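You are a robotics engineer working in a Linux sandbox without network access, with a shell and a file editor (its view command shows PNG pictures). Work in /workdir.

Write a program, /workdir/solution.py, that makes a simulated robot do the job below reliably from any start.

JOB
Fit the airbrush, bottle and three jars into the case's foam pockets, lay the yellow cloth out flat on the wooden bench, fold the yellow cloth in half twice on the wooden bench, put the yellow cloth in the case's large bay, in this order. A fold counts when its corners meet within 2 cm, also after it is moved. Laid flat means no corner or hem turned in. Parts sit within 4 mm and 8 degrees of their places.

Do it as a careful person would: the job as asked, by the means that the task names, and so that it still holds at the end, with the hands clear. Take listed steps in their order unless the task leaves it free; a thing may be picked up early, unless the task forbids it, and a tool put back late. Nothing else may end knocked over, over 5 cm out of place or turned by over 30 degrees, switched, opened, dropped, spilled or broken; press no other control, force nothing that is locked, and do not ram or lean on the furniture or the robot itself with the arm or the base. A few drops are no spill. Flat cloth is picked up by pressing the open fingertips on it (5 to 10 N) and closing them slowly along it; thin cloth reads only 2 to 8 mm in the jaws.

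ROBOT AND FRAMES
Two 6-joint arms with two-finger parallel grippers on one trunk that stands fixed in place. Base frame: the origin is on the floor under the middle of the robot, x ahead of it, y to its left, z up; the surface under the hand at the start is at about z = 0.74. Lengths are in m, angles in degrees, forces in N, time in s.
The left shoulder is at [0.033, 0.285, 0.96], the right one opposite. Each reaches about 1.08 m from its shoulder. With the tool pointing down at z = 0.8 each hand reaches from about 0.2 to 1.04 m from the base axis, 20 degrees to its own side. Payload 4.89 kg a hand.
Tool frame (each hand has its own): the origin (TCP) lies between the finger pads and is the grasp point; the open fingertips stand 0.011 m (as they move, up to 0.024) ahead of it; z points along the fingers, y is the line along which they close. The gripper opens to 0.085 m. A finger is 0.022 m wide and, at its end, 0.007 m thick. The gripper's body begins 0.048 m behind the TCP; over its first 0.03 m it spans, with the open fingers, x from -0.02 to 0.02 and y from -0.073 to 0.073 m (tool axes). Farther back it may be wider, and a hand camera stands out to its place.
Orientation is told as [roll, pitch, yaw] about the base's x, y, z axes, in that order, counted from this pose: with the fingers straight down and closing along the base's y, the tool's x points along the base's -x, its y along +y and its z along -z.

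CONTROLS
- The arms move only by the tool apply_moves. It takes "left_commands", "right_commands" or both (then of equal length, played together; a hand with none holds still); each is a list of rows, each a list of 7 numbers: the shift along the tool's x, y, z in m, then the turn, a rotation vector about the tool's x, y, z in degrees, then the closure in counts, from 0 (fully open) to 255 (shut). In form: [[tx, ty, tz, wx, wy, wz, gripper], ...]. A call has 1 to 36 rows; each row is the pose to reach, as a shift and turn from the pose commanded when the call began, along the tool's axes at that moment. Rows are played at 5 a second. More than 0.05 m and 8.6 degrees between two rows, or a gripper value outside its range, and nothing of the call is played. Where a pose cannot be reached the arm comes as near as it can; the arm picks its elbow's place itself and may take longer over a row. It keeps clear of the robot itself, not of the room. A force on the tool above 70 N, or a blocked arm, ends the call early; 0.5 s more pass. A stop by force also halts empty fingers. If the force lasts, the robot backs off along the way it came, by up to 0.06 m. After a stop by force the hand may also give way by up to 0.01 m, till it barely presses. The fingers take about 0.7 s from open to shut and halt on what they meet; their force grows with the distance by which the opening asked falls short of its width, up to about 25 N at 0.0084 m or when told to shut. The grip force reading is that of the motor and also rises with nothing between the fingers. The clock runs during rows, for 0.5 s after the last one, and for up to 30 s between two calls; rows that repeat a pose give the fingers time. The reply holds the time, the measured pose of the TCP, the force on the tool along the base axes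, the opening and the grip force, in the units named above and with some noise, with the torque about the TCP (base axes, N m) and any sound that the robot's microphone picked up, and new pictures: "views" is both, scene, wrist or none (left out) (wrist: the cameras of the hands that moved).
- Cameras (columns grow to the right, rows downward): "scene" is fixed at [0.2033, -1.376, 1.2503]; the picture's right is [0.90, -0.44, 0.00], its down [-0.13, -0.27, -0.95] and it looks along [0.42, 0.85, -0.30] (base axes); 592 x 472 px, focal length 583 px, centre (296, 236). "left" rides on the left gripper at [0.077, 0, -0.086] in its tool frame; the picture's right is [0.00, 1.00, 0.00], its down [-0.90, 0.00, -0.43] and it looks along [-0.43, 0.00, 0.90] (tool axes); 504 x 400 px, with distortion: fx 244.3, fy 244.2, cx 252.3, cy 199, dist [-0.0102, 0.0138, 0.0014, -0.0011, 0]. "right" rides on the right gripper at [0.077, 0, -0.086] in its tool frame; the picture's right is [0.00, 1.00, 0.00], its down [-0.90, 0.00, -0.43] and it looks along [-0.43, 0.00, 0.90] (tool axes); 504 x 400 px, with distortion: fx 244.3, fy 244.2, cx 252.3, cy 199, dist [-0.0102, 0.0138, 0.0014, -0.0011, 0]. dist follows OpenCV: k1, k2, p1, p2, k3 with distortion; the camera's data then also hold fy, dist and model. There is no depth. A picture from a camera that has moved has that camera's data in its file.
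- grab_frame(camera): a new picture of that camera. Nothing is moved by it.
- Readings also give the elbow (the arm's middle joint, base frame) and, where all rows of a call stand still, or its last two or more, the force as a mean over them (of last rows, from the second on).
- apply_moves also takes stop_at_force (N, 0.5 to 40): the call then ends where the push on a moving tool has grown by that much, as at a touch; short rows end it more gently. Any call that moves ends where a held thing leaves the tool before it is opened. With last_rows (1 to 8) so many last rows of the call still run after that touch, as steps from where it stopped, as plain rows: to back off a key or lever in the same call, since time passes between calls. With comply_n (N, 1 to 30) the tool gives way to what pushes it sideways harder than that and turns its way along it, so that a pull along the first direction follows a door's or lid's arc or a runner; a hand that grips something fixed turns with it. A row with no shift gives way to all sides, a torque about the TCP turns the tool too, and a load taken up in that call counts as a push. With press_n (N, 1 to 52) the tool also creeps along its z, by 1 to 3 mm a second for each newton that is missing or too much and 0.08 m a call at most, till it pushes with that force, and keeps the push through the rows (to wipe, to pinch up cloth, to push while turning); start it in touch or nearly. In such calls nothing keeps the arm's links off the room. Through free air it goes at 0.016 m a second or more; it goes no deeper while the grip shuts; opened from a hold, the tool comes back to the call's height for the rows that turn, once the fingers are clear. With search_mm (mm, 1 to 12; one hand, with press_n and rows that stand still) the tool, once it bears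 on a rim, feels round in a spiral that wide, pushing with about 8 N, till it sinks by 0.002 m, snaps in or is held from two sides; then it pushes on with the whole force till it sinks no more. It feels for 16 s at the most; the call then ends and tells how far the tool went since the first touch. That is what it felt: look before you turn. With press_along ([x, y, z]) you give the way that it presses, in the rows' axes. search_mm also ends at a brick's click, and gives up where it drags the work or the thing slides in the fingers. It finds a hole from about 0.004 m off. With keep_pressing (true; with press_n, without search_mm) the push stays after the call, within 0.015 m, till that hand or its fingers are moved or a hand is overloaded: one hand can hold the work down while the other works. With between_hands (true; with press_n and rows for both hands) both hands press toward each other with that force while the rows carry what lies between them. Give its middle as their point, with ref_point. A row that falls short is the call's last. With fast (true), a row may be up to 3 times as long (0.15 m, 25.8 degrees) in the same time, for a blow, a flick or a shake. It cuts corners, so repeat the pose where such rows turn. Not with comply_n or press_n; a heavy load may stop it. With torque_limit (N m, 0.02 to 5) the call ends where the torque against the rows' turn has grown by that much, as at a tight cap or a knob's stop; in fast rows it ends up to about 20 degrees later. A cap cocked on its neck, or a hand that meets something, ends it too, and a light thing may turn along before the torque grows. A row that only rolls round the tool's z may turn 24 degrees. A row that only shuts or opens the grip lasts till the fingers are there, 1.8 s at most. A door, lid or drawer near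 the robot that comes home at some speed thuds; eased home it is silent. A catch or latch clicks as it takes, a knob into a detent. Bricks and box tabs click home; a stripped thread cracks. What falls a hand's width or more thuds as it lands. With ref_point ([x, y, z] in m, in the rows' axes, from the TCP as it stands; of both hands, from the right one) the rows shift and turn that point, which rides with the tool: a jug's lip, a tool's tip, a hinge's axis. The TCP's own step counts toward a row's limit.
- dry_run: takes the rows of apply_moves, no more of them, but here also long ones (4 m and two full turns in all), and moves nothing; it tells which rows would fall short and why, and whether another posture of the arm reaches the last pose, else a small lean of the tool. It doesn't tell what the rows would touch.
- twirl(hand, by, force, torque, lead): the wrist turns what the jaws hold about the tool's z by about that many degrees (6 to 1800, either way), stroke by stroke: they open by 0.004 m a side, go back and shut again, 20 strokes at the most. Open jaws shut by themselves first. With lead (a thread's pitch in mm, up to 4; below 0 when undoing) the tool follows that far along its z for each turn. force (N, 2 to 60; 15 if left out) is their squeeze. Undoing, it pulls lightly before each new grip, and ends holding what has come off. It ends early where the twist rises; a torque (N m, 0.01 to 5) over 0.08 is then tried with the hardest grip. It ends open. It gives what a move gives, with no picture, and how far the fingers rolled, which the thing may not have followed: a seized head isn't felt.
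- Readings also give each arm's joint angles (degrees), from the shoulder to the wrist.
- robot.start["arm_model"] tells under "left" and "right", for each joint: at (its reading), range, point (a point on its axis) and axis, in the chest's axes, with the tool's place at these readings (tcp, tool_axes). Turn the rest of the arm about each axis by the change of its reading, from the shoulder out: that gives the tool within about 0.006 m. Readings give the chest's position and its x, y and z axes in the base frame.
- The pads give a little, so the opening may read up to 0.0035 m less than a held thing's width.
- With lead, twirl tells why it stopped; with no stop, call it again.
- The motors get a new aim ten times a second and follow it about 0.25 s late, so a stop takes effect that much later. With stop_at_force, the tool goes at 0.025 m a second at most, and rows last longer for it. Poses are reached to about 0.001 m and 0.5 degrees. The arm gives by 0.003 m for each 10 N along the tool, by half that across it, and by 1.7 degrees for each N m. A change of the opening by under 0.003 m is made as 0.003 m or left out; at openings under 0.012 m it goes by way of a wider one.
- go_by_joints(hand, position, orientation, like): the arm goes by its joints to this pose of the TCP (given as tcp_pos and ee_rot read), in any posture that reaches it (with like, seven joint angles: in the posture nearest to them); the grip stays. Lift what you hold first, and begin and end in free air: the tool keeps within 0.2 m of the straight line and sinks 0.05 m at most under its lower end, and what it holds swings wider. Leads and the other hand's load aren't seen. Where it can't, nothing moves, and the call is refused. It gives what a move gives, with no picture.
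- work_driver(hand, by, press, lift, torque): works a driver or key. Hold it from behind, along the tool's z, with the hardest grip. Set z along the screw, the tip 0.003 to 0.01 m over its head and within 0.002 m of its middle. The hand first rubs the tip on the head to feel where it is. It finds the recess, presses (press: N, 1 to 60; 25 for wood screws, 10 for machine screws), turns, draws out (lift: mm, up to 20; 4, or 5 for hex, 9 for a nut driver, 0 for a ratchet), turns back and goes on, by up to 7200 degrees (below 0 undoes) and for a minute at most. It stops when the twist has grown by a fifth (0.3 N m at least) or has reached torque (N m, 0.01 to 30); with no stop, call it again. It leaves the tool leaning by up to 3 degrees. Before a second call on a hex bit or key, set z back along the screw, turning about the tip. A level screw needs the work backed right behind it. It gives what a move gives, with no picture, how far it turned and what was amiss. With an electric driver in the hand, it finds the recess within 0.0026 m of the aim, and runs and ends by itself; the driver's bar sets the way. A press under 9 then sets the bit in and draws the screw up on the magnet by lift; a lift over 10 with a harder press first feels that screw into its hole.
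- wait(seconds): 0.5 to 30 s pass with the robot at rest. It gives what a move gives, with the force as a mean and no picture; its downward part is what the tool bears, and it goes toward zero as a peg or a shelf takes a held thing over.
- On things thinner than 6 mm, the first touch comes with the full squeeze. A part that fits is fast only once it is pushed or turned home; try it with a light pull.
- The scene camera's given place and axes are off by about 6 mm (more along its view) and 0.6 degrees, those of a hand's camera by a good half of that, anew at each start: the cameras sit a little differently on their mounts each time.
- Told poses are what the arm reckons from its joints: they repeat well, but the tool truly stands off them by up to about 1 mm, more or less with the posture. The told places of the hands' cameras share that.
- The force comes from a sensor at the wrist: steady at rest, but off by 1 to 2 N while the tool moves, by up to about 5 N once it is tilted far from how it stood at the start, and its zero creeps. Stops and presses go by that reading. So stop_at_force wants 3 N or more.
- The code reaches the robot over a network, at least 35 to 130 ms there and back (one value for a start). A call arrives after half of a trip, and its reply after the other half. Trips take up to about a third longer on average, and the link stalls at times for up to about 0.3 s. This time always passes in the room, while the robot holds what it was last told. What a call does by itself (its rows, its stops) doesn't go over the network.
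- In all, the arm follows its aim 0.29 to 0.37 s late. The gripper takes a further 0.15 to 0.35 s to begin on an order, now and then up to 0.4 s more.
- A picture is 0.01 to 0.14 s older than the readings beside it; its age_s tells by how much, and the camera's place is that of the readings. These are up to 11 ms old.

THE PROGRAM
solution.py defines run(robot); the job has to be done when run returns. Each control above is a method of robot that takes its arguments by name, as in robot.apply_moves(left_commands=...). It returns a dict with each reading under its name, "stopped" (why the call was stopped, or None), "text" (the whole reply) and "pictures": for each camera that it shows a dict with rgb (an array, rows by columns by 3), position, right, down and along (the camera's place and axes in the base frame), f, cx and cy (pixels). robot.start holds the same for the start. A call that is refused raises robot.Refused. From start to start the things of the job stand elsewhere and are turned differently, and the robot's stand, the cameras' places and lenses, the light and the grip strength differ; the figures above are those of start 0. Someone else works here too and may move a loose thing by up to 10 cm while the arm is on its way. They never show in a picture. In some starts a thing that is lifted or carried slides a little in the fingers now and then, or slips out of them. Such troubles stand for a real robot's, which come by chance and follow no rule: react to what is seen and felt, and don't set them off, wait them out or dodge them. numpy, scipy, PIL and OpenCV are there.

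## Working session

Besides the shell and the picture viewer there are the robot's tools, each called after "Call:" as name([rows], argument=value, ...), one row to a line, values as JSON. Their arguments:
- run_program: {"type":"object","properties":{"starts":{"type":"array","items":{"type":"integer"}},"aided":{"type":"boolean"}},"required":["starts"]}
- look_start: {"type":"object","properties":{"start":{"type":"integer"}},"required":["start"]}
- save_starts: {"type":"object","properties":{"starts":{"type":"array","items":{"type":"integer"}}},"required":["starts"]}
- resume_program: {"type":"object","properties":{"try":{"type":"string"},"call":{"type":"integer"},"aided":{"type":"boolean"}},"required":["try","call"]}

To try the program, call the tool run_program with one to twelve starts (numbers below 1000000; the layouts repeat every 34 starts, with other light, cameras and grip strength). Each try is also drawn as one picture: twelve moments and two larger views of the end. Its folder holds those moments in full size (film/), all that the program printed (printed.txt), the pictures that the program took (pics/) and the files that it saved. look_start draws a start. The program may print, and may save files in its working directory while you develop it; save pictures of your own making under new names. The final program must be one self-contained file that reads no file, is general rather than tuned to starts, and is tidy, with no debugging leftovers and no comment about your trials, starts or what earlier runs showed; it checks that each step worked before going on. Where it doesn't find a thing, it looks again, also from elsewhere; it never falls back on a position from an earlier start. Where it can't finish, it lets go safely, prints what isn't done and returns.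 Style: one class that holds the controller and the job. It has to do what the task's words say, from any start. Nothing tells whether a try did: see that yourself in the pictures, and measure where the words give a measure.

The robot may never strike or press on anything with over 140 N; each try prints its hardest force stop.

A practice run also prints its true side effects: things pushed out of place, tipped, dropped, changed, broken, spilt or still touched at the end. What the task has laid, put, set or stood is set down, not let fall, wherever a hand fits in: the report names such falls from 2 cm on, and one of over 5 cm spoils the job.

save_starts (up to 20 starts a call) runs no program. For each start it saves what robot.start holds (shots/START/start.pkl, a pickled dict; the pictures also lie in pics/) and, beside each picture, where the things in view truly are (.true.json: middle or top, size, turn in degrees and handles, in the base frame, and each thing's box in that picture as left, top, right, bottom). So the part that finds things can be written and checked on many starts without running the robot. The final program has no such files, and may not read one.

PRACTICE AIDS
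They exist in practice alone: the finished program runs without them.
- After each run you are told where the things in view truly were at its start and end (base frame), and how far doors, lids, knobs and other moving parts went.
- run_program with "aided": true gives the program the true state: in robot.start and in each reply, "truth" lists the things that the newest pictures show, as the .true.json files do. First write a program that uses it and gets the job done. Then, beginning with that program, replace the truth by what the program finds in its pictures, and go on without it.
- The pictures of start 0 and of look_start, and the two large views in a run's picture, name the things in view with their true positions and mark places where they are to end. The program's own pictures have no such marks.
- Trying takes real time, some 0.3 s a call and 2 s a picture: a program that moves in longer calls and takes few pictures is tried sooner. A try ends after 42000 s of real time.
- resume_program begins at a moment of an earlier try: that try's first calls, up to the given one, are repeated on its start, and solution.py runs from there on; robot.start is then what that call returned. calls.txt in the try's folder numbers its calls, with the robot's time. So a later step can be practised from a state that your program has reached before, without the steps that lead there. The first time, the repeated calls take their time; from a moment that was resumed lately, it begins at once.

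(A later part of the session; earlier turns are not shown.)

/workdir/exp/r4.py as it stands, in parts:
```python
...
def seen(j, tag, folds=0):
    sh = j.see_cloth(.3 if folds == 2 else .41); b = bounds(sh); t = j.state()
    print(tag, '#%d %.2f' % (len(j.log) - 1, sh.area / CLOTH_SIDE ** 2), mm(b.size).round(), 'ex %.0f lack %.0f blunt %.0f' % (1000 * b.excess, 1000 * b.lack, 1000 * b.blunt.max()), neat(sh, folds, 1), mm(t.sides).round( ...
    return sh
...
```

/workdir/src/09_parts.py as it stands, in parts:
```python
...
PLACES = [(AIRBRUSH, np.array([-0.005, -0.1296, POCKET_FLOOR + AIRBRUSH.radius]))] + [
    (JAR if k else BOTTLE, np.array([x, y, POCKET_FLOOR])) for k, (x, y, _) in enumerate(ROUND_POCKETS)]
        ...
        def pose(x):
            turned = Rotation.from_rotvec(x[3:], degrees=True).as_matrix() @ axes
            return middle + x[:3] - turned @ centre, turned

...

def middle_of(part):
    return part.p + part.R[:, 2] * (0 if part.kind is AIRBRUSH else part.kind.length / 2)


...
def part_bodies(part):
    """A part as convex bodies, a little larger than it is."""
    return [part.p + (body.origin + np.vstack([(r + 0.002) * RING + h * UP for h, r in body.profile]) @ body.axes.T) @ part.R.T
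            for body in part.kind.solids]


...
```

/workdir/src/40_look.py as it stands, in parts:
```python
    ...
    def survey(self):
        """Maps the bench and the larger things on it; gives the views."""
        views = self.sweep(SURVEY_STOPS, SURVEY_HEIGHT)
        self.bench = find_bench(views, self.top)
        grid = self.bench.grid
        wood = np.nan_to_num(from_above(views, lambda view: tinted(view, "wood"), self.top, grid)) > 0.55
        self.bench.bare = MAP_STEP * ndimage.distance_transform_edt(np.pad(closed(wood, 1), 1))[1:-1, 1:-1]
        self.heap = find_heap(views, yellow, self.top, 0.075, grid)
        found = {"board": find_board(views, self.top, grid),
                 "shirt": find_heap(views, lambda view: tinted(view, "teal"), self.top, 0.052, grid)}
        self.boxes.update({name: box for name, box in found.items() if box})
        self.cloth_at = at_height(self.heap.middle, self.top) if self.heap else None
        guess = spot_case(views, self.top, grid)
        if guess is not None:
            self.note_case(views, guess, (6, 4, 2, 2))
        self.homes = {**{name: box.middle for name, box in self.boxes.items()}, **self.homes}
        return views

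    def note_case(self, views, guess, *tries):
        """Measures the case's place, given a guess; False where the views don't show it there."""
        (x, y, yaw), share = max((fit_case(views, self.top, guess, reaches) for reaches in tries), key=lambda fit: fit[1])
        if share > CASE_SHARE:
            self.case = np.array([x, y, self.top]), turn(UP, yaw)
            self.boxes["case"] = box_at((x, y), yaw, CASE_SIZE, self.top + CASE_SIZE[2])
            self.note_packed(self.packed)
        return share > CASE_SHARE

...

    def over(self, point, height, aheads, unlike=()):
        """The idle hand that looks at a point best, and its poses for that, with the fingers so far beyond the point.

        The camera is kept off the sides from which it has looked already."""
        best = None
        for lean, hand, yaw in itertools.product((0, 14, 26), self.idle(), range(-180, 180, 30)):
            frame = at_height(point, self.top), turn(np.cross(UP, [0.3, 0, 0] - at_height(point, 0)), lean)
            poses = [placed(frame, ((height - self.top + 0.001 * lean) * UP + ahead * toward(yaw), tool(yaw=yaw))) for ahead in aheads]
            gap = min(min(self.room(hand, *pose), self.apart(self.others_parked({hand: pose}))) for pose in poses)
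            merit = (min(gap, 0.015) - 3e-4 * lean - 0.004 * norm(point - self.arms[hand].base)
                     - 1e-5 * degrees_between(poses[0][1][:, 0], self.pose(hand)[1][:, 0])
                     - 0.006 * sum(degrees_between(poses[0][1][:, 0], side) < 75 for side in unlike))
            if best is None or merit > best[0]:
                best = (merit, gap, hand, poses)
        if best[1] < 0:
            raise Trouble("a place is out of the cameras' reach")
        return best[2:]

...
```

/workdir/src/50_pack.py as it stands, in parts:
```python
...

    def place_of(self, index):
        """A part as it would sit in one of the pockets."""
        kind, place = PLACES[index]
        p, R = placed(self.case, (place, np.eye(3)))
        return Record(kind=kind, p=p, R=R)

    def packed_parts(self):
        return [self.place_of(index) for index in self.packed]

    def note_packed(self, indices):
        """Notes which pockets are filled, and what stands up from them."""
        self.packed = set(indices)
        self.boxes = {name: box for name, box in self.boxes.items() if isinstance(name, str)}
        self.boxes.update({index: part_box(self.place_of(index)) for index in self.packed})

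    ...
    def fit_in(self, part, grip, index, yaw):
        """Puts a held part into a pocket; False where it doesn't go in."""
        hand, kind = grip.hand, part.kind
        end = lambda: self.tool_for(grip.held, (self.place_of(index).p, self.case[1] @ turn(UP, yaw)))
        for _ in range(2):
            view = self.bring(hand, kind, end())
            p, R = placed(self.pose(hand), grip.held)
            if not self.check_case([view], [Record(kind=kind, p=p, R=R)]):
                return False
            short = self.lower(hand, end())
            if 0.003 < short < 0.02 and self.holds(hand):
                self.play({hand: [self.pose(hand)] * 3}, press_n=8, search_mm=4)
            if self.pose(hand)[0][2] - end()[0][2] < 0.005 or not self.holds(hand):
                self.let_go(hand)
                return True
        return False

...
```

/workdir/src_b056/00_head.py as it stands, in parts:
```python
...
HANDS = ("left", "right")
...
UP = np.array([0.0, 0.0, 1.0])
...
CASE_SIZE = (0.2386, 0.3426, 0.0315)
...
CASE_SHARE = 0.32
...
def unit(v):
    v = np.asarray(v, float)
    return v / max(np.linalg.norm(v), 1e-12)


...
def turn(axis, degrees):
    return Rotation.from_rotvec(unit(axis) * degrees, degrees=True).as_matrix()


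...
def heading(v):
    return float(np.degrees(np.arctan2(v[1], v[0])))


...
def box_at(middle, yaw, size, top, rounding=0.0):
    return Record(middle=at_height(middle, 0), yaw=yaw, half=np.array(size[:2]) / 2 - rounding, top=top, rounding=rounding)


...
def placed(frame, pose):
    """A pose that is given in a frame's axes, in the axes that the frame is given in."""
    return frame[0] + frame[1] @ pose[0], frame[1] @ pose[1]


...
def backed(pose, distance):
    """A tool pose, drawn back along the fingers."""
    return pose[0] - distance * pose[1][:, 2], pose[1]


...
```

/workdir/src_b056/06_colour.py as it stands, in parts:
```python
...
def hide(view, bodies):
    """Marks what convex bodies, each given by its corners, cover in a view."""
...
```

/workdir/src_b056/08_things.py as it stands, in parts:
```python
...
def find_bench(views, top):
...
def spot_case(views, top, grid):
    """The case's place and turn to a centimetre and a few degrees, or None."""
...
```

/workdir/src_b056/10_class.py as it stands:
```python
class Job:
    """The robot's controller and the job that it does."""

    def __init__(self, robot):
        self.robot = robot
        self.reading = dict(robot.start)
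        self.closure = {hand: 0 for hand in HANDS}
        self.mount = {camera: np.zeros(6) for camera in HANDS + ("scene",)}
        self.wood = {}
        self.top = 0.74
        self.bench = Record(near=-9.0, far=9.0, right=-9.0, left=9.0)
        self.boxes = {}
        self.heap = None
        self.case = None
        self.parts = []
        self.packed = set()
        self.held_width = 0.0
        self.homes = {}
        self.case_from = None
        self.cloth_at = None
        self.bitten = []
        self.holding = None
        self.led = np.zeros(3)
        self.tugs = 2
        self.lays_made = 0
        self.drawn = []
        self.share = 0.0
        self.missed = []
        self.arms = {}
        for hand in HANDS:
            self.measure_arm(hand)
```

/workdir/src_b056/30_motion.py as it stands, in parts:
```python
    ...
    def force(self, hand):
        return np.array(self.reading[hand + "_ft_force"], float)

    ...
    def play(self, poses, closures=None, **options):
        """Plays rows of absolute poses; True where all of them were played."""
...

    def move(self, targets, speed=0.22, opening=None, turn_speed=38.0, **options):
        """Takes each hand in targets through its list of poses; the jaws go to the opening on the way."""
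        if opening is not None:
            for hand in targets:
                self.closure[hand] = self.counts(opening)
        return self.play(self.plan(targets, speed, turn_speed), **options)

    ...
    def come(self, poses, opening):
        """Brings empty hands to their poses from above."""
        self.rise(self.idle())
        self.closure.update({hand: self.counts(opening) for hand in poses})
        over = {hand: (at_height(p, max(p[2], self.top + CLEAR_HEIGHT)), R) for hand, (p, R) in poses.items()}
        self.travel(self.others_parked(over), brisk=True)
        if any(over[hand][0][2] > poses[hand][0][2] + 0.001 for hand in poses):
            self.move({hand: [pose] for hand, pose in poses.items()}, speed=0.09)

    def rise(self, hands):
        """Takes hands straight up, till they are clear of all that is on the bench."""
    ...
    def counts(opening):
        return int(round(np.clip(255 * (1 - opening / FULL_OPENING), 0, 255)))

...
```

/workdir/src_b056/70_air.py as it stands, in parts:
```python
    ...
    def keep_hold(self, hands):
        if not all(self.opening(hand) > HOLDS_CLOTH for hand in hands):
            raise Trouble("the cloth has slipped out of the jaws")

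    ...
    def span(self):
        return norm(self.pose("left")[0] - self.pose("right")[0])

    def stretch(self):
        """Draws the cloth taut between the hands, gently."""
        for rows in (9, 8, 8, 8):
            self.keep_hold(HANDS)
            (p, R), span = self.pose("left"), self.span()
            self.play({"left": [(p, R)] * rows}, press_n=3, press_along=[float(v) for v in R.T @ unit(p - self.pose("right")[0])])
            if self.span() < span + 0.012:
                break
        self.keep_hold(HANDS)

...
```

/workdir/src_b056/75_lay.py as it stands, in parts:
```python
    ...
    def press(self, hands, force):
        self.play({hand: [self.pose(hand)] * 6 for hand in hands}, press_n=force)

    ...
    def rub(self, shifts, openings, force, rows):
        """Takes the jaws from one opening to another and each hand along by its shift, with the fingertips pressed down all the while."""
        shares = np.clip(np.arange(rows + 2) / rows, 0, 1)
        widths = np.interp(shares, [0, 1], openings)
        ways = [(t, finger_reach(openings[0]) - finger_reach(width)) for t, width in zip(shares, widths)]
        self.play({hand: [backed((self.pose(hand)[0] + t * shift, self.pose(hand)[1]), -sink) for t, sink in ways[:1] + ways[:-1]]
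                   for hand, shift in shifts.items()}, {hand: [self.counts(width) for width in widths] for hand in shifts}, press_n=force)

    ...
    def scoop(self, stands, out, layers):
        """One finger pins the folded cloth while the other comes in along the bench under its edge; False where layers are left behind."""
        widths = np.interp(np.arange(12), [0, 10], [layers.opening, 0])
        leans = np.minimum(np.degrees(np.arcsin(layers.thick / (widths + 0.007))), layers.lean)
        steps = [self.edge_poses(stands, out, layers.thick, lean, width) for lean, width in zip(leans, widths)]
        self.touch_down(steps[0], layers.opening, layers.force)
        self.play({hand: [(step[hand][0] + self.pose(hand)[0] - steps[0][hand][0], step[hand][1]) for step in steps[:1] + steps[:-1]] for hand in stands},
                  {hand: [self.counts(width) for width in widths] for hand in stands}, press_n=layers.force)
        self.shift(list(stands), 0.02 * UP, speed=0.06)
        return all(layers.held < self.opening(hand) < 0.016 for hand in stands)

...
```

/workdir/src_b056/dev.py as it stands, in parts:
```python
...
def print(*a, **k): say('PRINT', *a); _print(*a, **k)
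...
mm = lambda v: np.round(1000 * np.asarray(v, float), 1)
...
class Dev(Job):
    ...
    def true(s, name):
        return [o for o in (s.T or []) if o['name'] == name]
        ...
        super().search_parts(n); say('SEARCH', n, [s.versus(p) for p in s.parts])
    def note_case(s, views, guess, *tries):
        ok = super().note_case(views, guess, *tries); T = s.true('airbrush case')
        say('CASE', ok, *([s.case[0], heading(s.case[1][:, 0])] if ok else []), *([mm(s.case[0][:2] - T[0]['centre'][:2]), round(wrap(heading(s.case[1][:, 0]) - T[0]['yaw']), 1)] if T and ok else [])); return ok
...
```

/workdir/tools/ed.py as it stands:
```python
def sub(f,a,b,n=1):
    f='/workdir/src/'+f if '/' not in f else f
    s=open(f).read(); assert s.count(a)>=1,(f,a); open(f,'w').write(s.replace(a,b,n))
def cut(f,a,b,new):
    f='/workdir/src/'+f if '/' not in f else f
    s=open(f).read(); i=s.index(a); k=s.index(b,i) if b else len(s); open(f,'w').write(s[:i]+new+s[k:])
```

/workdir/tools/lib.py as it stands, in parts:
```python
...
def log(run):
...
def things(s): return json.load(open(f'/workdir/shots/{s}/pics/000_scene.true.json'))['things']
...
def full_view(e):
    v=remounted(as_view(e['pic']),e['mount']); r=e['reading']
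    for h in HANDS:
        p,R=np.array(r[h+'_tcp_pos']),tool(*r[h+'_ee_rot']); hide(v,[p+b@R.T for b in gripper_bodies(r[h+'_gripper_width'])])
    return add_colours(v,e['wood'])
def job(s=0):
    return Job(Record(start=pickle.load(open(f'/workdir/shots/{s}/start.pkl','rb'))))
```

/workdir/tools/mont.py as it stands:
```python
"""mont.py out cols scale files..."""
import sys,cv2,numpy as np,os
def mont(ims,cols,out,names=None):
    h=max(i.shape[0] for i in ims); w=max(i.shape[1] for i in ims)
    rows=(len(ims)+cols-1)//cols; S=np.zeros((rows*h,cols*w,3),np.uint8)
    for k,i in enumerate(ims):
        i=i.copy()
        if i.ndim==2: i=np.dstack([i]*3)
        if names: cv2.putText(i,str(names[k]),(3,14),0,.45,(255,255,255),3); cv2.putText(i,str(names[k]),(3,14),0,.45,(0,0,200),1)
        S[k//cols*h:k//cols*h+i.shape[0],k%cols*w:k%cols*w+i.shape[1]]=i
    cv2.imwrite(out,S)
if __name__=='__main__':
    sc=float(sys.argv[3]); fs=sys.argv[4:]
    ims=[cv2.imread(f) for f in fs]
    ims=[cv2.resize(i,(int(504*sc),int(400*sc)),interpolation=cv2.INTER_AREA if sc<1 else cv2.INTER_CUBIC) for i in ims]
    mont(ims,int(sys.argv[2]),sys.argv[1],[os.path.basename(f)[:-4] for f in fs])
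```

View /workdir/v/a.png

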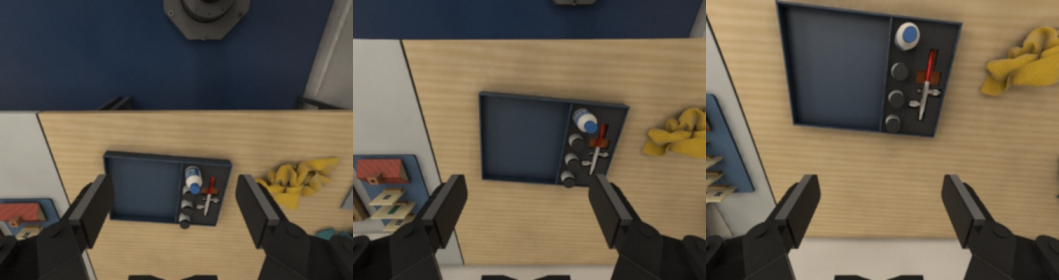

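```bash
cd /workdir && cat > /tmp/e4.py <<'E'
exec(open('/workdir/tools/ed.py').read())
cut('40_look.py','    def note_case(','    def over(','''    def note_case(self, views, guess, tries, covering=()):
        """Measures the case's place, given a guess, leaving out what parts cover; False where the views don't show it there."""
        frame = lambda x, y, yaw: (np.array([x, y, self.top]), turn(UP, yaw))
        parts = [*covering, *(seated(index, frame(*guess)) for index in self.packed)]
        views = [Record(**{**vars(view), "seen": view.seen.copy()}) for view in views]
        for view in views:
            hide(view, [body for part in parts for body in part_bodies(part)])
        (x, y, yaw), share = max((fit_case(views, self.top, guess, reaches) for reaches in tries), key=lambda fit: fit[1])
        if share > CASE_SHARE:
            self.case = frame(x, y, yaw)
            self.boxes["case"] = box_at((x, y), yaw, CASE_SIZE, self.top + CASE_SIZE[2])
            self.note_packed(self.packed)
        return share > CASE_SHARE

    def check_case(self, views, covering=()):
        """Measures the case anew in close views."""
        return self.note_case(views, [*self.case[0][:2], heading(self.case[1][:, 0])], [(3, 2, 2), (6, 3, 2), (12, 6, 3, 2)], covering)

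''')
sub('40_look.py','self.note_case(views, guess, (6, 4, 2, 2))','self.note_case(views, guess, [(6, 4, 2, 2)])')
cut('50_pack.py','    def place_of(','    def packed_parts','''    def place_of(self, index):
        return seated(index, self.case)

''')
sub('09_parts.py','def middle_of(part):','''def seated(index, case):
    """A part as it would sit in one of the case's pockets."""
    kind, place = PLACES[index]
    p, R = placed(case, (place, np.eye(3)))
    return Record(kind=kind, p=p, R=R)


def middle_of(part):''')
# force zero
sub('10_class.py','        self.wood = {}\n','        self.unladen = dict.fromkeys(HANDS, 0.0)\n        self.wood = {}\n')
sub('30_motion.py','''            self.move({hand: [pose] for hand, pose in poses.items()}, speed=0.09)
''','''            self.move({hand: [pose] for hand, pose in poses.items()}, speed=0.09)
        self.unladen.update({hand: self.force(hand)[2] for hand, (_, R) in poses.items() if R[2, 2] < -0.98})
''')
sub('30_motion.py','''    def move(self, targets''','''    def play_pressing(self, poses, force, closures=None, **options):
        """Plays rows while pushing down with a force, counted from what the sensors read in free air."""
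        drift = np.clip(np.mean([self.unladen[hand] for hand in poses]), -2.5, 6)
        return self.play(poses, closures, press_n=float(force + drift), **options)

    def move(self, targets''')
sub('75_lay.py','self.play({hand: [self.pose(hand)] * 6 for hand in hands}, press_n=force)','self.play_pressing({hand: [self.pose(hand)] * 6 for hand in hands}, force)')
sub('75_lay.py','''        self.play({hand: [backed((self.pose(hand)[0] + t * shift, self.pose(hand)[1]), -sink) for t, sink in ways[:1] + ways[:-1]]
                   for hand, shift in shifts.items()}, {hand: [self.counts(width) for width in widths] for hand in shifts}, press_n=force)''',
'''        rows = {hand: [backed((self.pose(hand)[0] + t * shift, self.pose(hand)[1]), -sink) for t, sink in ways[:1] + ways[:-1]]
                for hand, shift in shifts.items()}
        self.play_pressing(rows, force, {hand: [self.counts(width) for width in widths] for hand in shifts})''')
sub('75_lay.py','''        self.play({hand: [(step[hand][0] + self.pose(hand)[0] - steps[0][hand][0], step[hand][1]) for step in steps[:1] + steps[:-1]] for hand in stands},
                  {hand: [self.counts(width) for width in widths] for hand in stands}, press_n=layers.force)''',
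'''        rows = {hand: [(step[hand][0] + self.pose(hand)[0] - steps[0][hand][0], step[hand][1]) for step in steps[:1] + steps[:-1]] for hand in stands}
        self.play_pressing(rows, layers.force, {hand: [self.counts(width) for width in widths] for hand in stands})''')
sub('50_pack.py','self.play({hand: [self.pose(hand)] * 3}, press_n=8, search_mm=4)','self.play_pressing({hand: [self.pose(hand)] * 3}, 8, search_mm=4)')
sub('dev.py','''    def note_case(s, views, guess, *tries):
        ok = super().note_case(views, guess, *tries)''','''    def note_case(s, views, guess, *tries):
        ok = super().note_case(views, guess, *tries)''')
E
python3 /tmp/e4.py; cat > /tmp/t6.py <<'E'
exec(open('/workdir/tools/lib.py').read())
_f=fit_case
def fit_case(*a): r=_f(*a); out.append(round(float(r[1]),2)); return r
for run in ('056_start109','056_start107','056_start110','056_start122'):
  L=log(run); out=[]; j=job(0); j.packed=set(range(5)); err=[]
  S=[i for i,e in enumerate(L) if 'survey' in e['tag']][-12:][::6]
  for a in S:
    V=[full_view(L[i]) for i in range(a,a+6)]; b=find_bench(V,.74); g=spot_case(V,.74,b.grid); T=[true(L[i],'airbrush case') for i in range(a,a+6)]; T=[t for t in T if t][0][0]
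    j.note_case(V,g,[(6,4,2,2)]); err.append(mm(j.case[0][:2]-T['centre'][:2]).tolist())
  print(run,out,err)
E
timeout 300 python3 /tmp/t6.py; grep -h "stretch find_diag\|stretch spread" runs/056_start1{06,17,19}/dev.txt | cut -c1-200 | sed 's/T=[^]]*]//' | head -12; grep -h STRETCH runs/056_start*/dev.txt | awk '{print $2}' | sort | tr '\n' ' '
```

```text
056_start109 [0.41, 0.48] [[0.3, 0.1], [0.3, 0.2]]
056_start107 [0.49, 0.47] [[-0.3, -0.2], [-0.5, 0.2]]
056_start110 [0.45, 0.47] [[-1.0, -2.0], [-1.4, -1.5]]
056_start122 [0.58, 0.48] [[1.4, 1.2], [1.3, 1.5]]
0.186 0.190 0.215 0.221 0.261 0.262 0.264 0.265 0.266 0.273 0.273 0.274 0.279 0.280 0.281 0.286 0.287 0.288 0.288 0.289 0.290 0.290 0.293 0.294 0.294 0.294 0.295 0.298 0.303 0.308 0.351 0.358 0.358 0.358 0.359 0.361 0.363 0.364 0.366 0.367 0.367 0.368 0.368 0.370 0.370 0.374 0.374 0.379 0.379 0.386 0.390 0.408 0.414 
```

```bash
cd /workdir && cat > /tmp/e5.py <<'E'
exec(open('/workdir/tools/ed.py').read())
cut('70_air.py','        for rows in (9, 8, 8, 8):','            if self.span() < span','''        way = unit(self.pose("left")[0] - self.pose("right")[0])
        pull = float(np.clip(3 - self.force("left") @ way, 1, 6.5))
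        for rows in (9, 8, 8, 8):
            self.keep_hold(HANDS)
            (p, R), span = self.pose("left"), self.span()
            self.play({"left": [(p, R)] * rows}, press_n=pull, press_along=[float(v) for v in R.T @ way])
''')
E
python3 /tmp/e5.py; cat tools/t_corner.py tools/flaps.py; timeout 200 python3 tools/flaps.py 056 | grep -A0 "119\|117\|113" | cut -c1-1500
```

```text
"""t_corner.py RUN:START:CORNER:i,j : crops round one true corner"""
exec(open('/workdir/tools/lib.py').read())
H=int(os.environ.get('H',45)); N=int(os.environ.get('N',6)); S=int(os.environ.get('S',280)); ims=[]
for arg in sys.argv[1:]:
    run,st,n,ks=arg.split(':'); L=log(f'{run}_start{st}')
    for k in map(int,ks.split(',')):
        e=L[k]; v=as_view(e['pic']); c=true(e,'yellow cloth')
        if not c: continue
        C=np.array(c[0]['own_corners']); q=project(v,C[int(n)]); x,y=int(np.clip(q[0],H,v.rgb.shape[1]-H)),int(np.clip(q[1],H,v.rgb.shape[0]-H))
        im=bgr(v)[y-H:y+H,x-H:x+H].astype(float); im=np.clip((im-np.percentile(im,2))*255/(np.percentile(im,99.5)-np.percentile(im,2)),0,255).astype(np.uint8)
        im=np.ascontiguousarray(cv2.resize(im,(S,S),interpolation=cv2.INTER_CUBIC))
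        for m,p in enumerate((project(v,C)-[x-H,y-H]+.5)*S/2/H): cv2.circle(im,tuple(map(int,p)),2,[(0,0,255),(255,0,0),(0,160,0),(255,0,255)][m],-1)
        cv2.putText(im,f'{st}:{k} {e["tag"][:9]} z{1000*(C[int(n),2]-.74):.0f}',(2,12),0,.45,(0,0,255),1); ims.append(im)
ims+=[np.zeros_like(ims[0])]*(-len(ims)%N)
cv2.imwrite('/workdir/v/a.png',np.vstack([np.hstack(ims[k:k+N]) for k in range(0,len(ims),N)]))
"""flaps.py RUN..: per flat look, how far each own corner lies inside the best square (mm), with u/t for under/top"""
exec(open('/workdir/tools/lib.py').read())
SQ=np.array([(0,0),(1,0),(1,1),(0,1)])*.332
for d in sorted(sum((glob.glob(f'runs/{r}_start*') for r in sys.argv[1:]),[])):
    L=log(d[5:]); out=[]; 
    for k,e in enumerate(L):
        c=true(e,'yellow cloth')
        if e['tag']=='landed': out.append('|')
        if 'find_tip' in e['tag'] and (not out or out[-1]!='AIR'): out.append('AIR')
        if not c or not e['tag'].startswith('see_cloth') or c[0].get('lies_open',0)<.84: continue
        C=np.array(c[0]['own_corners']); best=None
        for m in (1,-1):
            S=SQ*[1,m]
            for i,j in ((0,1),(1,2),(2,3),(3,0),(0,2),(1,3)):
                a=np.radians(heading(C[j]-C[i])-heading(S[j]-S[i])); R=np.array([[np.cos(a),-np.sin(a)],[np.sin(a),np.cos(a)]])
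                F=(S-(S[i]+S[j])/2)@R.T+(C[i,:2]+C[j,:2])/2; e_=np.linalg.norm(F-C[:,:2],axis=1); cost=np.minimum(e_,.02).sum()+.1*e_.sum()
                if best is None or cost<best[0]: best=(cost,e_,m)
        out.append(''.join(f'{n}{"u" if C[n,2]<.7418 else "t"}{1000*x:.0f}' +',' for n,x in enumerate(best[1]) if x>.013)[:-1] or 'ok')
        if out[-2] in('|',) : out[-1]=('+' if best[2]>0 else '-')+out[-1]
    print(d[5:8],d.split('start')[1],' '.join(out)[:620])
056 113 AIR | | -0t168,1u48 0t166,1u35 0t166,1u35 | -0u28,1u53 1u45,2u36 1u37,2u30 1u32,2u25 1u32,2u30 | -1u47,2u31 1u26,3t16 1u27,3t15 1u25 1u26 1u24 | -0u25,1u56 1u29 1u23 AIR
--
056 117 AIR | +2u44,3t67 2u45,3u70 2u34,3u35 2u38,3u40 | +2u33,3u52 0u36,1u33 0u44,1u34 0u33,1u32 2u32,3u37 | +1u40 1u40 1u37 1u37 1u38 | +0u42,1u52 2u51,3t49 0u38,1t53 2u32,3u38 0u34,1u31 0u38,1u40 | +0u35,1u34 0u35,1u33 0u33,1u38 2u37,3t32 0u33,1u32 AIR | -0u67,1t100 2t93,3t55 2t100,3t56 | -0t14,1u28 ok ok ok AIR | -2t111 2t42 3t24 ok ok ok
056 119 AIR | -1u70,3u37 1u73,3t32 1u82 1u76 1u74 1u72 | -1u70,3t38 1u73 1u75 1u69 1u70 1u66 | -1u84,2t17 1u72 1u74 1u73 1u70 | -1u68,3u15 1u72 1u67 1u65 1u68 1u67 | -1u90,2t17 1u64,3u16 1u69 1u66 AIR | | -0u36,1u48,3t48 1u64,3t42 0u45,1u82 0u40,1u78 0u34,1u72 0u36,1u72 0u35,1u69 | -1u73 1u71 1u69 1u67 | -1u70 1u69 1u69 1u65 |
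```

```bash
cd /workdir && rm -f v/a.png; grep "^TIP\|^TOOKTIP\|^PINCH" runs/056_start119/dev.txt | head -22 | cut -c1-170; H=60 S=240 N=6 timeout 100 python3 tools/t_corner.py 056:119:1:91,92,93,94,99,108,142,143,144,145,147,151
```

```text
PINCH bite True [('l', [628.0, 94.0], -10)] l c1 [-44.   2.  38.] w=8.3
TIP left len 0.138 miss 0.002 grip [ 77.  38. 116.] along -46 true [ 82.  55. 143.] l c1 [-47.  -4.  36.] w=7.5
TOOKTIP True [np.float64(7.3), np.float64(2.3)]
TIP left len 0.173 miss 0.002 grip [ 34.  10. 151.] along -64 true [ 32.   1. 178.] l c1 [-47. -10.  33.] w=6.8
TOOKTIP True [np.float64(6.5), np.float64(2.3)]
TIP right len 0.450 miss 0.005 grip [-24.  19. 428.] along -51 true [-20.  14. 455.] r c2 [ -3.  -0. -13.] w=2.3
TOOKTIP True [np.float64(2.1), np.float64(2.3)]
PINCH spread True [('l', [650.0, 113.0], 45)] l c3 [ 19. -10.  37.] w=2.3
PINCH spread True [('l', [415.0, 297.0], 3), ('r', [425.0, -2.0], -179)] l c3 [  5. -28.  34.] w=2.3 | r c2 [19. 11. 37.] w=2.3
PINCH spread True [('l', [739.0, 253.0], 93), ('r', [437.0, 253.0], 92)] l c0 [-14.  25.  45.] w=2.3 | r c3 [20.  7. 40.] w=2.3
PINCH spread True [('l', [747.0, 37.0], 90), ('r', [448.0, 32.0], 93)] l c2 [-16. -12.  37.] w=2.3 | r c3 [20. -8. 39.] w=2.9
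PINCH spread True [('l', [689.0, 3.0], 98), ('r', [396.0, -10.0], 93)] l c3 [-20.  -6.  41.] w=2.3 | r c0 [ 18. -25.  45.] w=2.3
PINCH bite True [('l', [824.0, 29.0], 44)] l c0 [-33. -21.   7.] w=3.1
TIP left len 0.400 miss 0.004 grip [ 88.  13. 378.] along -61 true [102.  -9. 409.] l c0 [-29. -22.  10.] w=3.1
TOOKTIP True [np.float64(3.1), np.float64(2.3)]
TIP right len 0.399 miss 0.010 grip [  6.  43. 377.] along -62 true [ 15.  42. 400.] r c2 [36. -4. -2.] w=2.3
TOOKTIP True [np.float64(2.1), np.float64(2.3)]
PINCH spread True [('l', [650.0, 119.0], 42)] l c3 [ 16. -15.  31.] w=2.3
PINCH spread True [('l', [737.0, 255.0], 86), ('r', [478.0, 263.0], 104)] l c0 [-2. 13. 40.] w=6.0 | r c3 [13. 14. 42.] w=11.7
PINCH spread True [('l', [712.0, -11.0], 95), ('r', [422.0, -48.0], 94)] l c2 [-20. -11.  38.] w=2.3 | r c3 [ 15. -12.  36.] w=2.3
PINCH spread True [('l', [534.0, 50.0], 89), ('r', [831.0, 20.0], 85)] l c0 [21. -9. 34.] w=2.3 | r c3 [-13. -12.  38.] w=2.3
PINCH spread True [('l', [380.0, 39.0], 90), ('r', [679.0, 36.0], 87)] l c3 [ 17. -11.  38.] w=2.3 | r c2 [-16.  -8.  40.] w=2.3
```

View /workdir/v/a.png

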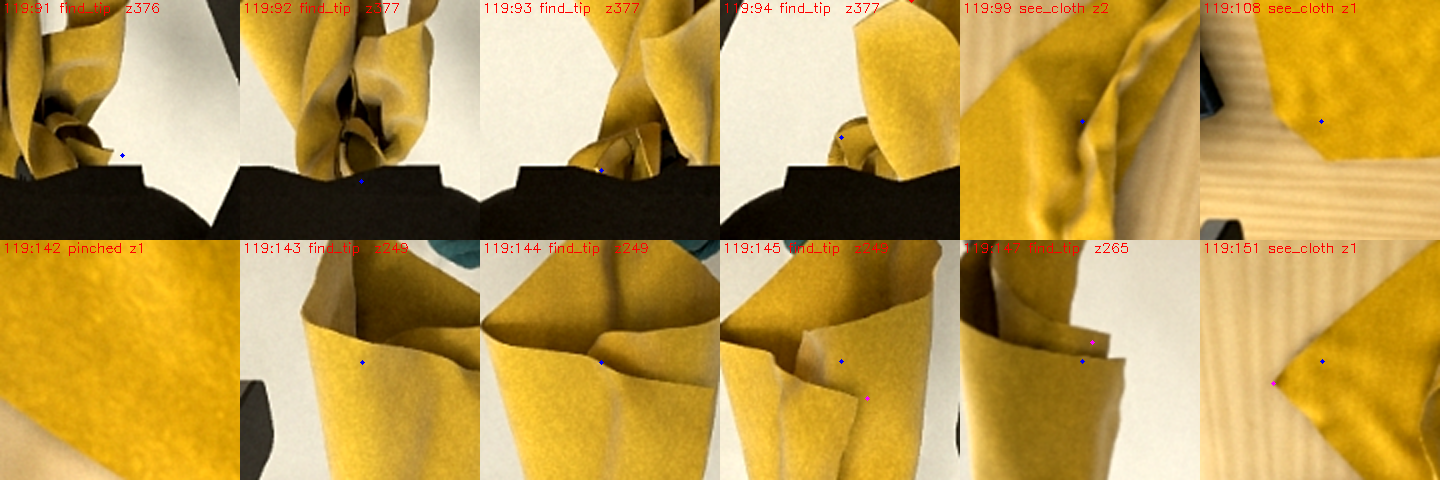

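```bash
cd /workdir && sed -n 1,32p exp/r6.py | cut -c1-260; tail -22 exp/r6.py | cut -c1-220; cat tools/dry6.py tools/fake.py | cut -c1-220; cat > /tmp/t7.py <<'E'
exec(open('/workdir/tools/lib.py').read())
for run,ks in (('056_start119',(104,106,108,112,114,117)),('056_start117',(86,87,88,89,93,97)),('056_start113',(84,87,92,94)),('056_start102',(81,82)),('056_start123',(104,))):
    L=log(run); T=open(f'/workdir/runs/{run}/dev.txt').read().split('\n'); b=[o for o in things(int(run[9:])%34) if o['name']=='wooden bench'][0]['top']; print(run,'near',round(b[0]-.395,3))
    for k in ks:
        i=[n for n,l in enumerate(T) if l.startswith(f'  look {k} ')][0]; t=[l for l in T[:i] if l.startswith('   [')][-1].split(']')[0]
        print(' ',k,'call',L[k]['call'],t,mm(np.array(true(L[k],'yellow cloth')[0]['own_corners'])-[0,0,.74]).round().astype(int).tolist())
E
timeout 100 python3 /tmp/t7.py
```

```text
def restore(j, run, upto):
    f = open(f'/workdir/runs/{run}/log2.pkl', 'rb'); L = []
    try:
        while 1: L.append(pickle.load(f))
    except EOFError: pass
    T = {}
    for e in L[:upto + 1]:
        if e['wood'] is not None: j.wood[e['cam']] = e['wood']; j.mount[e['cam']] = e['mount']
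        T.update({o['name']: o for o in e['truth'] or []})
    b = T['wooden bench']['top']; j.bench = Record(near=b[0] - .395, far=b[0] + .395, left=b[1] + .595, right=b[1] - .595)
    o = T['airbrush case']; j.case = at_height(o['centre'], .74), turn(UP, o['yaw']); j.boxes = {'case': box_at(j.case[0], o['yaw'], CASE_SIZE, .74 + CASE_SIZE[2])}
    o = T['airbrush board']; j.boxes['board'] = box_at(o['centre'], o['yaw'], BOARD_SIZE, .748); j.boxes['shirt'] = box_at([b[0] + .11, b[1] + .387], 0, [.25, .26], .792, .1)
    j.packed = set(range(5)); j.note_packed(); j.cloth_at = at_height(T['yellow cloth']['centre'], .74); j.why = 'fold'; j.T = list(T.values())
def show(j, tag, cam, axes, origin=None):
    j.look(cam, tag); C = j.corners(); o = C.mean(0) if origin is None else origin
    print(tag, '%.0f' % (1000 * j.state().spread), str(mm((C - at_height(o, j.ground(C.mean(0)))) @ np.c_[axes[0], axes[1], UP]).round().astype(int).tolist()).replace(' ', ''))
def packet(j, hem1):
    bx = bounds(Job.see_cloth(j, .3, 1)); h1 = nearest_side(bx, hem1)[0]; h2 = nearest_side(bx, np.cross(UP, h1) * np.sign(np.cross(UP, h1) @ (j.corners().mean(0) - bx.middle)))[0]
    return bx, h1, h2
def stow(j, side='side', d=.064, gap=.01, thick=.0033, most=7, force=11, off=.047, flip=False, lean=0, front=.023, rel='pin', low=.008, drop=.034, past=.006, back=.085,
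         wide=.024, fwd=.08, hem1=toward(90), pats=(), apex=None, pics=False, hands=HANDS, h=.011, shy=.005, h2=.026, rows=9, least=.003, turns=(0, 180)):
    bx, a1, a2 = packet(j, hem1); way, aside = {'side': (a1, a2), 'end': (a2, a1), 'fold': (-a1, a2), 'spine': (-a2, a1)}[side]
    half, half_w = nearest_side(bx, way)[1], nearest_side(bx, aside)[1]; across = (half_w - off) * aside; depth = 2 * half - d
    layers = Record(inset=d, opening=d + gap, thick=thick, lean=most, force=force, held=0)
    bay = j.case[0] + j.case[1] @ BAY_MIDDLE; line = np.linspace(bx.middle, bay, 20)
    high = max(t.top for t in j.boxes.values() if outside(t, line).min() < 0.14) - j.top + depth + 0.04
    up = [(-0.3 * depth, 0.7 * depth), (-0.7 * depth, depth), (-0.7 * depth, high)]
    down = [(-depth - back, high, 0), (-depth - back, depth + 0.035, 0), (-depth - back + .035, depth + 0.005, 0), (-depth, depth - 0.012, 0), (past, drop, lean), (0, low + .004, lean)]
    found = []
    for hand, half_turn in itertools.product(hands, turns):
        swing = wrap(heading(j.case[1][:, 0]) + half_turn - heading(way)); frame = turn(UP, swing); out = frame @ way * (-1 if flip else 1)
    for inside, slide in pats:
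        Job.pat(j, j.corner - inside * out - .047 * A[1], out, slide); show(j, 'patted', hand, A, j.corner)
    j.cloth_at = at_height(bay, .74); sh = Job.see_cloth(j, .3, 1); bx = bounds(sh)
    print('stowed %.0f' % (1000 * j.state().spread), mm(bx.size).round(), 'ex %.0f lack %.0f' % (1000 * bx.excess, 1000 * bx.lack), j.in_bay(sh), mm((bx.middle - bay) @ np.c_[A]).round())
FLIP = dict(flip=True, lean=35, rel='withdraw', front=.05, low=.012, drop=.03, past=-.01, pats=[(.012, .025)])
SLIP = dict(rel='slip', lean=45, low=.012, drop=.03, past=-.004, h=.014, h2=.026, wide=.026, fwd=.07, front=.035, least=-.016)
def probes(j, corner, h1, h2, overlaps, hand=None, f=4):
    out = []; hand = hand or min(HANDS, key=lambda h: abs(norm(corner - j.arms[h].base) - .6)); first = True
    for a, b in overlaps:
        p = corner + (.007 - a / 1000) * h1 + (.011 - b / 1000) * h2
        if first: g = j.grip_choices({hand: (p, h1)}, 0.0, .009)[0]; R = g[hand][1]; z0 = g[hand][0][2]; j.come({hand: (at_height(p, z0 + .03), R)}, 0.0); first = False
        j.move({hand: [(at_height(j.pose(hand)[0], z0 + .022), R), (at_height(p, z0 + .022), R), (at_height(p, z0 + .008), R)]}, speed=.06)
        j.press([hand], f); z1 = j.pose(hand)[0][2]; f1 = j.force(hand)[2]; j.press([hand], f)
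        out.append((a, b, round(1000 * (z1 - z0), 1), round(f1, 1), round(1000 * (j.pose(hand)[0][2] - z0), 1), round(j.force(hand)[2], 1)))
    j.rise([hand]); print(str([tuple(map(float, o)) for o in out]).replace(' ', '').replace('.0,', ','))
OV = [(40, 40), (6, 6), (10, 10), (14, 14), (18, 18), (6, 20), (20, 6), (-10, 10), (40, 40)]
def probe_packet(j):
    bx, a1, a2 = packet(j, toward(90)); c = bx.middle + nearest_side(bx, a1)[1] * a1 + nearest_side(bx, a2)[1] * a2
    show(j, 'before', 'scene', (a1, a2), c); probes(j, c, a1, a2, OV); show(j, 'after', 'scene', (a1, a2), c)
def experiment(j):
    q = open('/workdir/exp/queue.txt').read().strip().split('\n'); open('/workdir/exp/queue.txt', 'w').write('\n'.join(q[1:]))
    j.limit = 2500; print(q[0]); j.R = lambda run, k: restore(j, run, k); exec(q[0], dict(globals(), j=j)); print('real', round(time.time() - j.t0))
"""dry6.py RUN_START LOOK: runs the queue's lines on a stand-in that always shows that look"""
import sys,os,pickle,traceback
sys.path.insert(0,'/workdir/tools'); import lib; from fake import Fake
run,k=sys.argv[1],int(sys.argv[2]); e=lib.log(run)[k]; os.makedirs('/tmp/dry6',exist_ok=True); os.chdir('/tmp/dry6')
G={}; exec(open('/workdir/solution.py').read(),G)
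pic={**e['pic'],'rgb':e['pic']['rgb']}
class F(Fake):
    def grab_frame(s,camera): return dict(pictures={camera:pic},truth=e['truth'],text='',stopped=None)
class J(G['Dev']):
    def look(s,camera,tag=''):
        s.T=e['truth']; s.log.append(tag); return G['add_colours'](G['remounted'](G['as_view'](pic),e['mount']),e['wood']) if 0 else s.view
for line in open('/workdir/exp/queue.txt').read().strip().split('\n'):
    r=F(int(run.split('start')[1])%34); r.r.update(e['reading']); r.start.update(e['reading']); j=J(r); j.limit=999
    j.wood[e['cam']]=e['wood']; j.mount[e['cam']]=e['mount']; j.view=G['Job'].look(j,e['cam']); j.R=lambda run,k:G['restore'](j,run,k)
    try: exec(line,G,dict(j=j)); print('ok')
    except Exception: print(traceback.format_exc()[-400:])
os.system("grep -E 'OPTION|ROOM|lee -' dev.txt | sed -E 's/.*\\] ([a-z_]+ [a-z_<>]+ lee)/\\1/' | cut -c1-170")
"""Runs solution.py against a kinematic stand-in (no physics) to catch slips in the code."""
import pickle,json,sys,os,numpy as np
from scipy.spatial.transform import Rotation as Ro
class Fake:
    class Refused(Exception): pass
    def __init__(s,n,pics=None):
        s.start=pickle.load(open(f'/workdir/shots/{n}/start.pkl','rb')); s.start['truth']=json.load(open(f'/workdir/shots/{n}/pics/000_scene.true.json'))['things']
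        s.r={k:v for k,v in s.start.items() if k not in('pictures','arm_model')}; s.r['text']=''; s.r['stopped']=None
    def apply_moves(s,left_commands=None,right_commands=None,fast=False,**k):
        D=np.diag([-1.,1,-1])
        for h,c in(('left',left_commands),('right',right_commands)):
            if c is None: continue
            a=np.array([[0]*7]+c); m=3 if fast else 1
            assert len(c)<=36 and np.linalg.norm(np.diff(a[:,:3],axis=0),axis=1).max()<=.05*m,('step',np.linalg.norm(np.diff(a[:,:3],axis=0),axis=1).max())
            rs=Ro.from_rotvec(a[:,3:6],degrees=True); t=np.degrees((rs[:-1].inv()*rs[1:]).magnitude()).max(); assert t<=8.6*m,('turn',t)
            R=Ro.from_euler('xyz',s.r[h+'_ee_rot'],degrees=True).as_matrix()@D
            s.r[h+'_tcp_pos']=(s.r[h+'_tcp_pos']+R@a[-1,:3]).round(4).tolist()
            s.r[h+'_ee_rot']=Ro.from_matrix(R@rs[-1].as_matrix()@D).as_euler('xyz',degrees=True).round(1).tolist()
            s.r[h+'_gripper_width']=round(max(.0853*(1-a[-1,6]/255),.002),4); n=len(c)
        s.r['clock']+=n*.2+.6
        return dict(s.r)
    def wait(s,seconds): s.r['clock']+=seconds; return dict(s.r)
    def grab_frame(s,camera): return dict(pictures=s.start['pictures'],truth=s.start['truth'],text='',stopped=None)
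056_start119 near 0.35
  104 call 486    [484 850/2401 [[784, 331, 2], [718, 53, 1], [436, 17, 6], [453, 316, 2]]
  106 call 504    [502 887/2509 [[779, 328, 2], [742, 50, 1], [463, -21, 8], [450, 312, 1]]
  108 call 522    [520 923/2621 [[705, 327, 2], [669, 47, 1], [385, -21, 5], [371, 311, 2]]
  112 call 548    [546 979/2996 [[732, 332, 3], [693, 43, 1], [419, -13, 3], [440, 316, 4]]
  114 call 566    [564 1017/3101 [[753, 320, 3], [697, 40, 1], [423, -8, 3], [419, 321, 4]]
  117 call 593    [591 1073/3221 [[751, 295, 3], [711, 14, 1], [421, -40, 4], [417, 292, 4]]
056_start117 near 0.3
  86 call 441    [439 781/1912 [[720, -35, 1], [719, 294, 1], [429, 283, 1], [455, -40, 3]]
  87 call 450    [448 799/1945 [[744, -35, 1], [718, 295, 1], [432, 273, 1], [482, -50, 1]]
  88 call 459    [457 818/1976 [[843, -28, 1], [824, 304, 1], [526, 280, 1], [547, -48, 1]]
  89 call 468    [466 838/2010 [[839, -23, 1], [804, 307, 1], [512, 277, 1], [548, -52, 1]]
  93 call 494    [492 895/2214 [[771, -42, 1], [756, 287, 1], [456, 266, 1], [491, -67, 1]]
  97 call 530    [528 970/2353 [[667, -30, 1], [619, 298, 1], [322, 252, 1], [376, -77, 1]]
056_start113 near 0.3
  84 call 408    [406 735/2140 [[696, 244, 1], [702, -64, 1], [440, -104, 1], [373, 202, 2]]
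  87 call 435    [433 789/2297 [[809, 227, 1], [790, -89, 1], [514, -105, 1], [473, 216, 7]]
  92 call 470    [468 866/2702 [[392, 226, 1], [703, 223, 1], [735, -90, 1], [420, -108, 2]]
  94 call 488    [486 902/2840 [[495, 232, 1], [813, 207, 1], [825, -107, 1], [497, -104, 2]]
056_start102 near 0.4
  81 call 435    [433 839/2070 [[427, 108, 1], [431, 112, 5], [763, 110, 1], [746, 93, 1]]
  82 call 445    [443 858/2100 [[427, 108, 1], [431, 112, 5], [763, 110, 1], [746, 93, 1]]
056_start123 near 0.25
  104 call 558    [556 1043/3517 [[748, 206, 1], [742, 193, 6], [405, 197, 2], [416, 225, 1]]
```

```bash
cd /workdir && wc -l src/*.py && ls exp tools runs | head -150
```

```text
   158 src/00_head.py
    41 src/05_camera.py
   105 src/06_colour.py
    81 src/07_edges.py
   109 src/08_things.py
   234 src/09_parts.py
   159 src/09_shape.py
    33 src/10_class.py
    98 src/20_arm.py
   168 src/30_motion.py
   112 src/40_look.py
   330 src/50_pack.py
    67 src/60_space.py
   136 src/70_air.py
   217 src/75_lay.py
   390 src/80_cloth.py
   166 src/dev.py
  2604 total
exp:
c1.py
c2.py
c3.py
c4.py
c5.py
c6.py
c7.py
c8.py
common.py
d1.py
p1.py
queue.txt
r0.py
r1.py
r2.py
r3.py
r4.py
r5.py
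r6.py

runs:
003_start0
004_start12
004_start16
005_start10
005_start12
005_start14
005_start16
005_start18
005_start20
005_start39
005_start5
006_start1
006_start12
006_start14
006_start16
006_start18
006_start20
006_start5
006_start8
007_start12
007_start16
007_start39
007_start46
007_start5
007_start50
008_start114
008_start12
008_start148
008_start38
008_start46
008_start6
008_start80
009_start0
009_start1
009_start10
009_start11
009_start2
009_start3
009_start4
009_start5
009_start6
009_start7
009_start8
009_start9
010_start0
010_start1
010_start2
010_start3
010_start5
010_start7
011_start0
011_start1
011_start13
011_start17
011_start2
011_start8
013_start1
013_start10
013_start11
013_start12
013_start14
013_start15
013_start3
013_start4
013_start5
013_start6
013_start7
013_start9
014_start15
014_start16
014_start18
014_start19
014_start20
014_start21
014_start22
014_start23
014_start40
014_start42
014_start46
014_start47
015_start20
016_start20
017_start46
018_start46
019_start46
020_start46
021_start46
022_start46
023_start46
024_start46
025_start21
025_start35
025_start36
025_start39
025_start41
025_start42
025_start43
025_start44
025_start47
025_start48
025_start50
025_start56
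026_start41
027_start41
028_start41
029_start41
030_start41
031_start41
032_start41
033_start41
034_start41
035_start41
036_start41
037_start41
038_start41
039_start41
040_start41
041_start41
042_start41
043_start42
044_start42
045_start69
045_start71
045_start74
045_start76
045_start77
045_start78
045_start80
```

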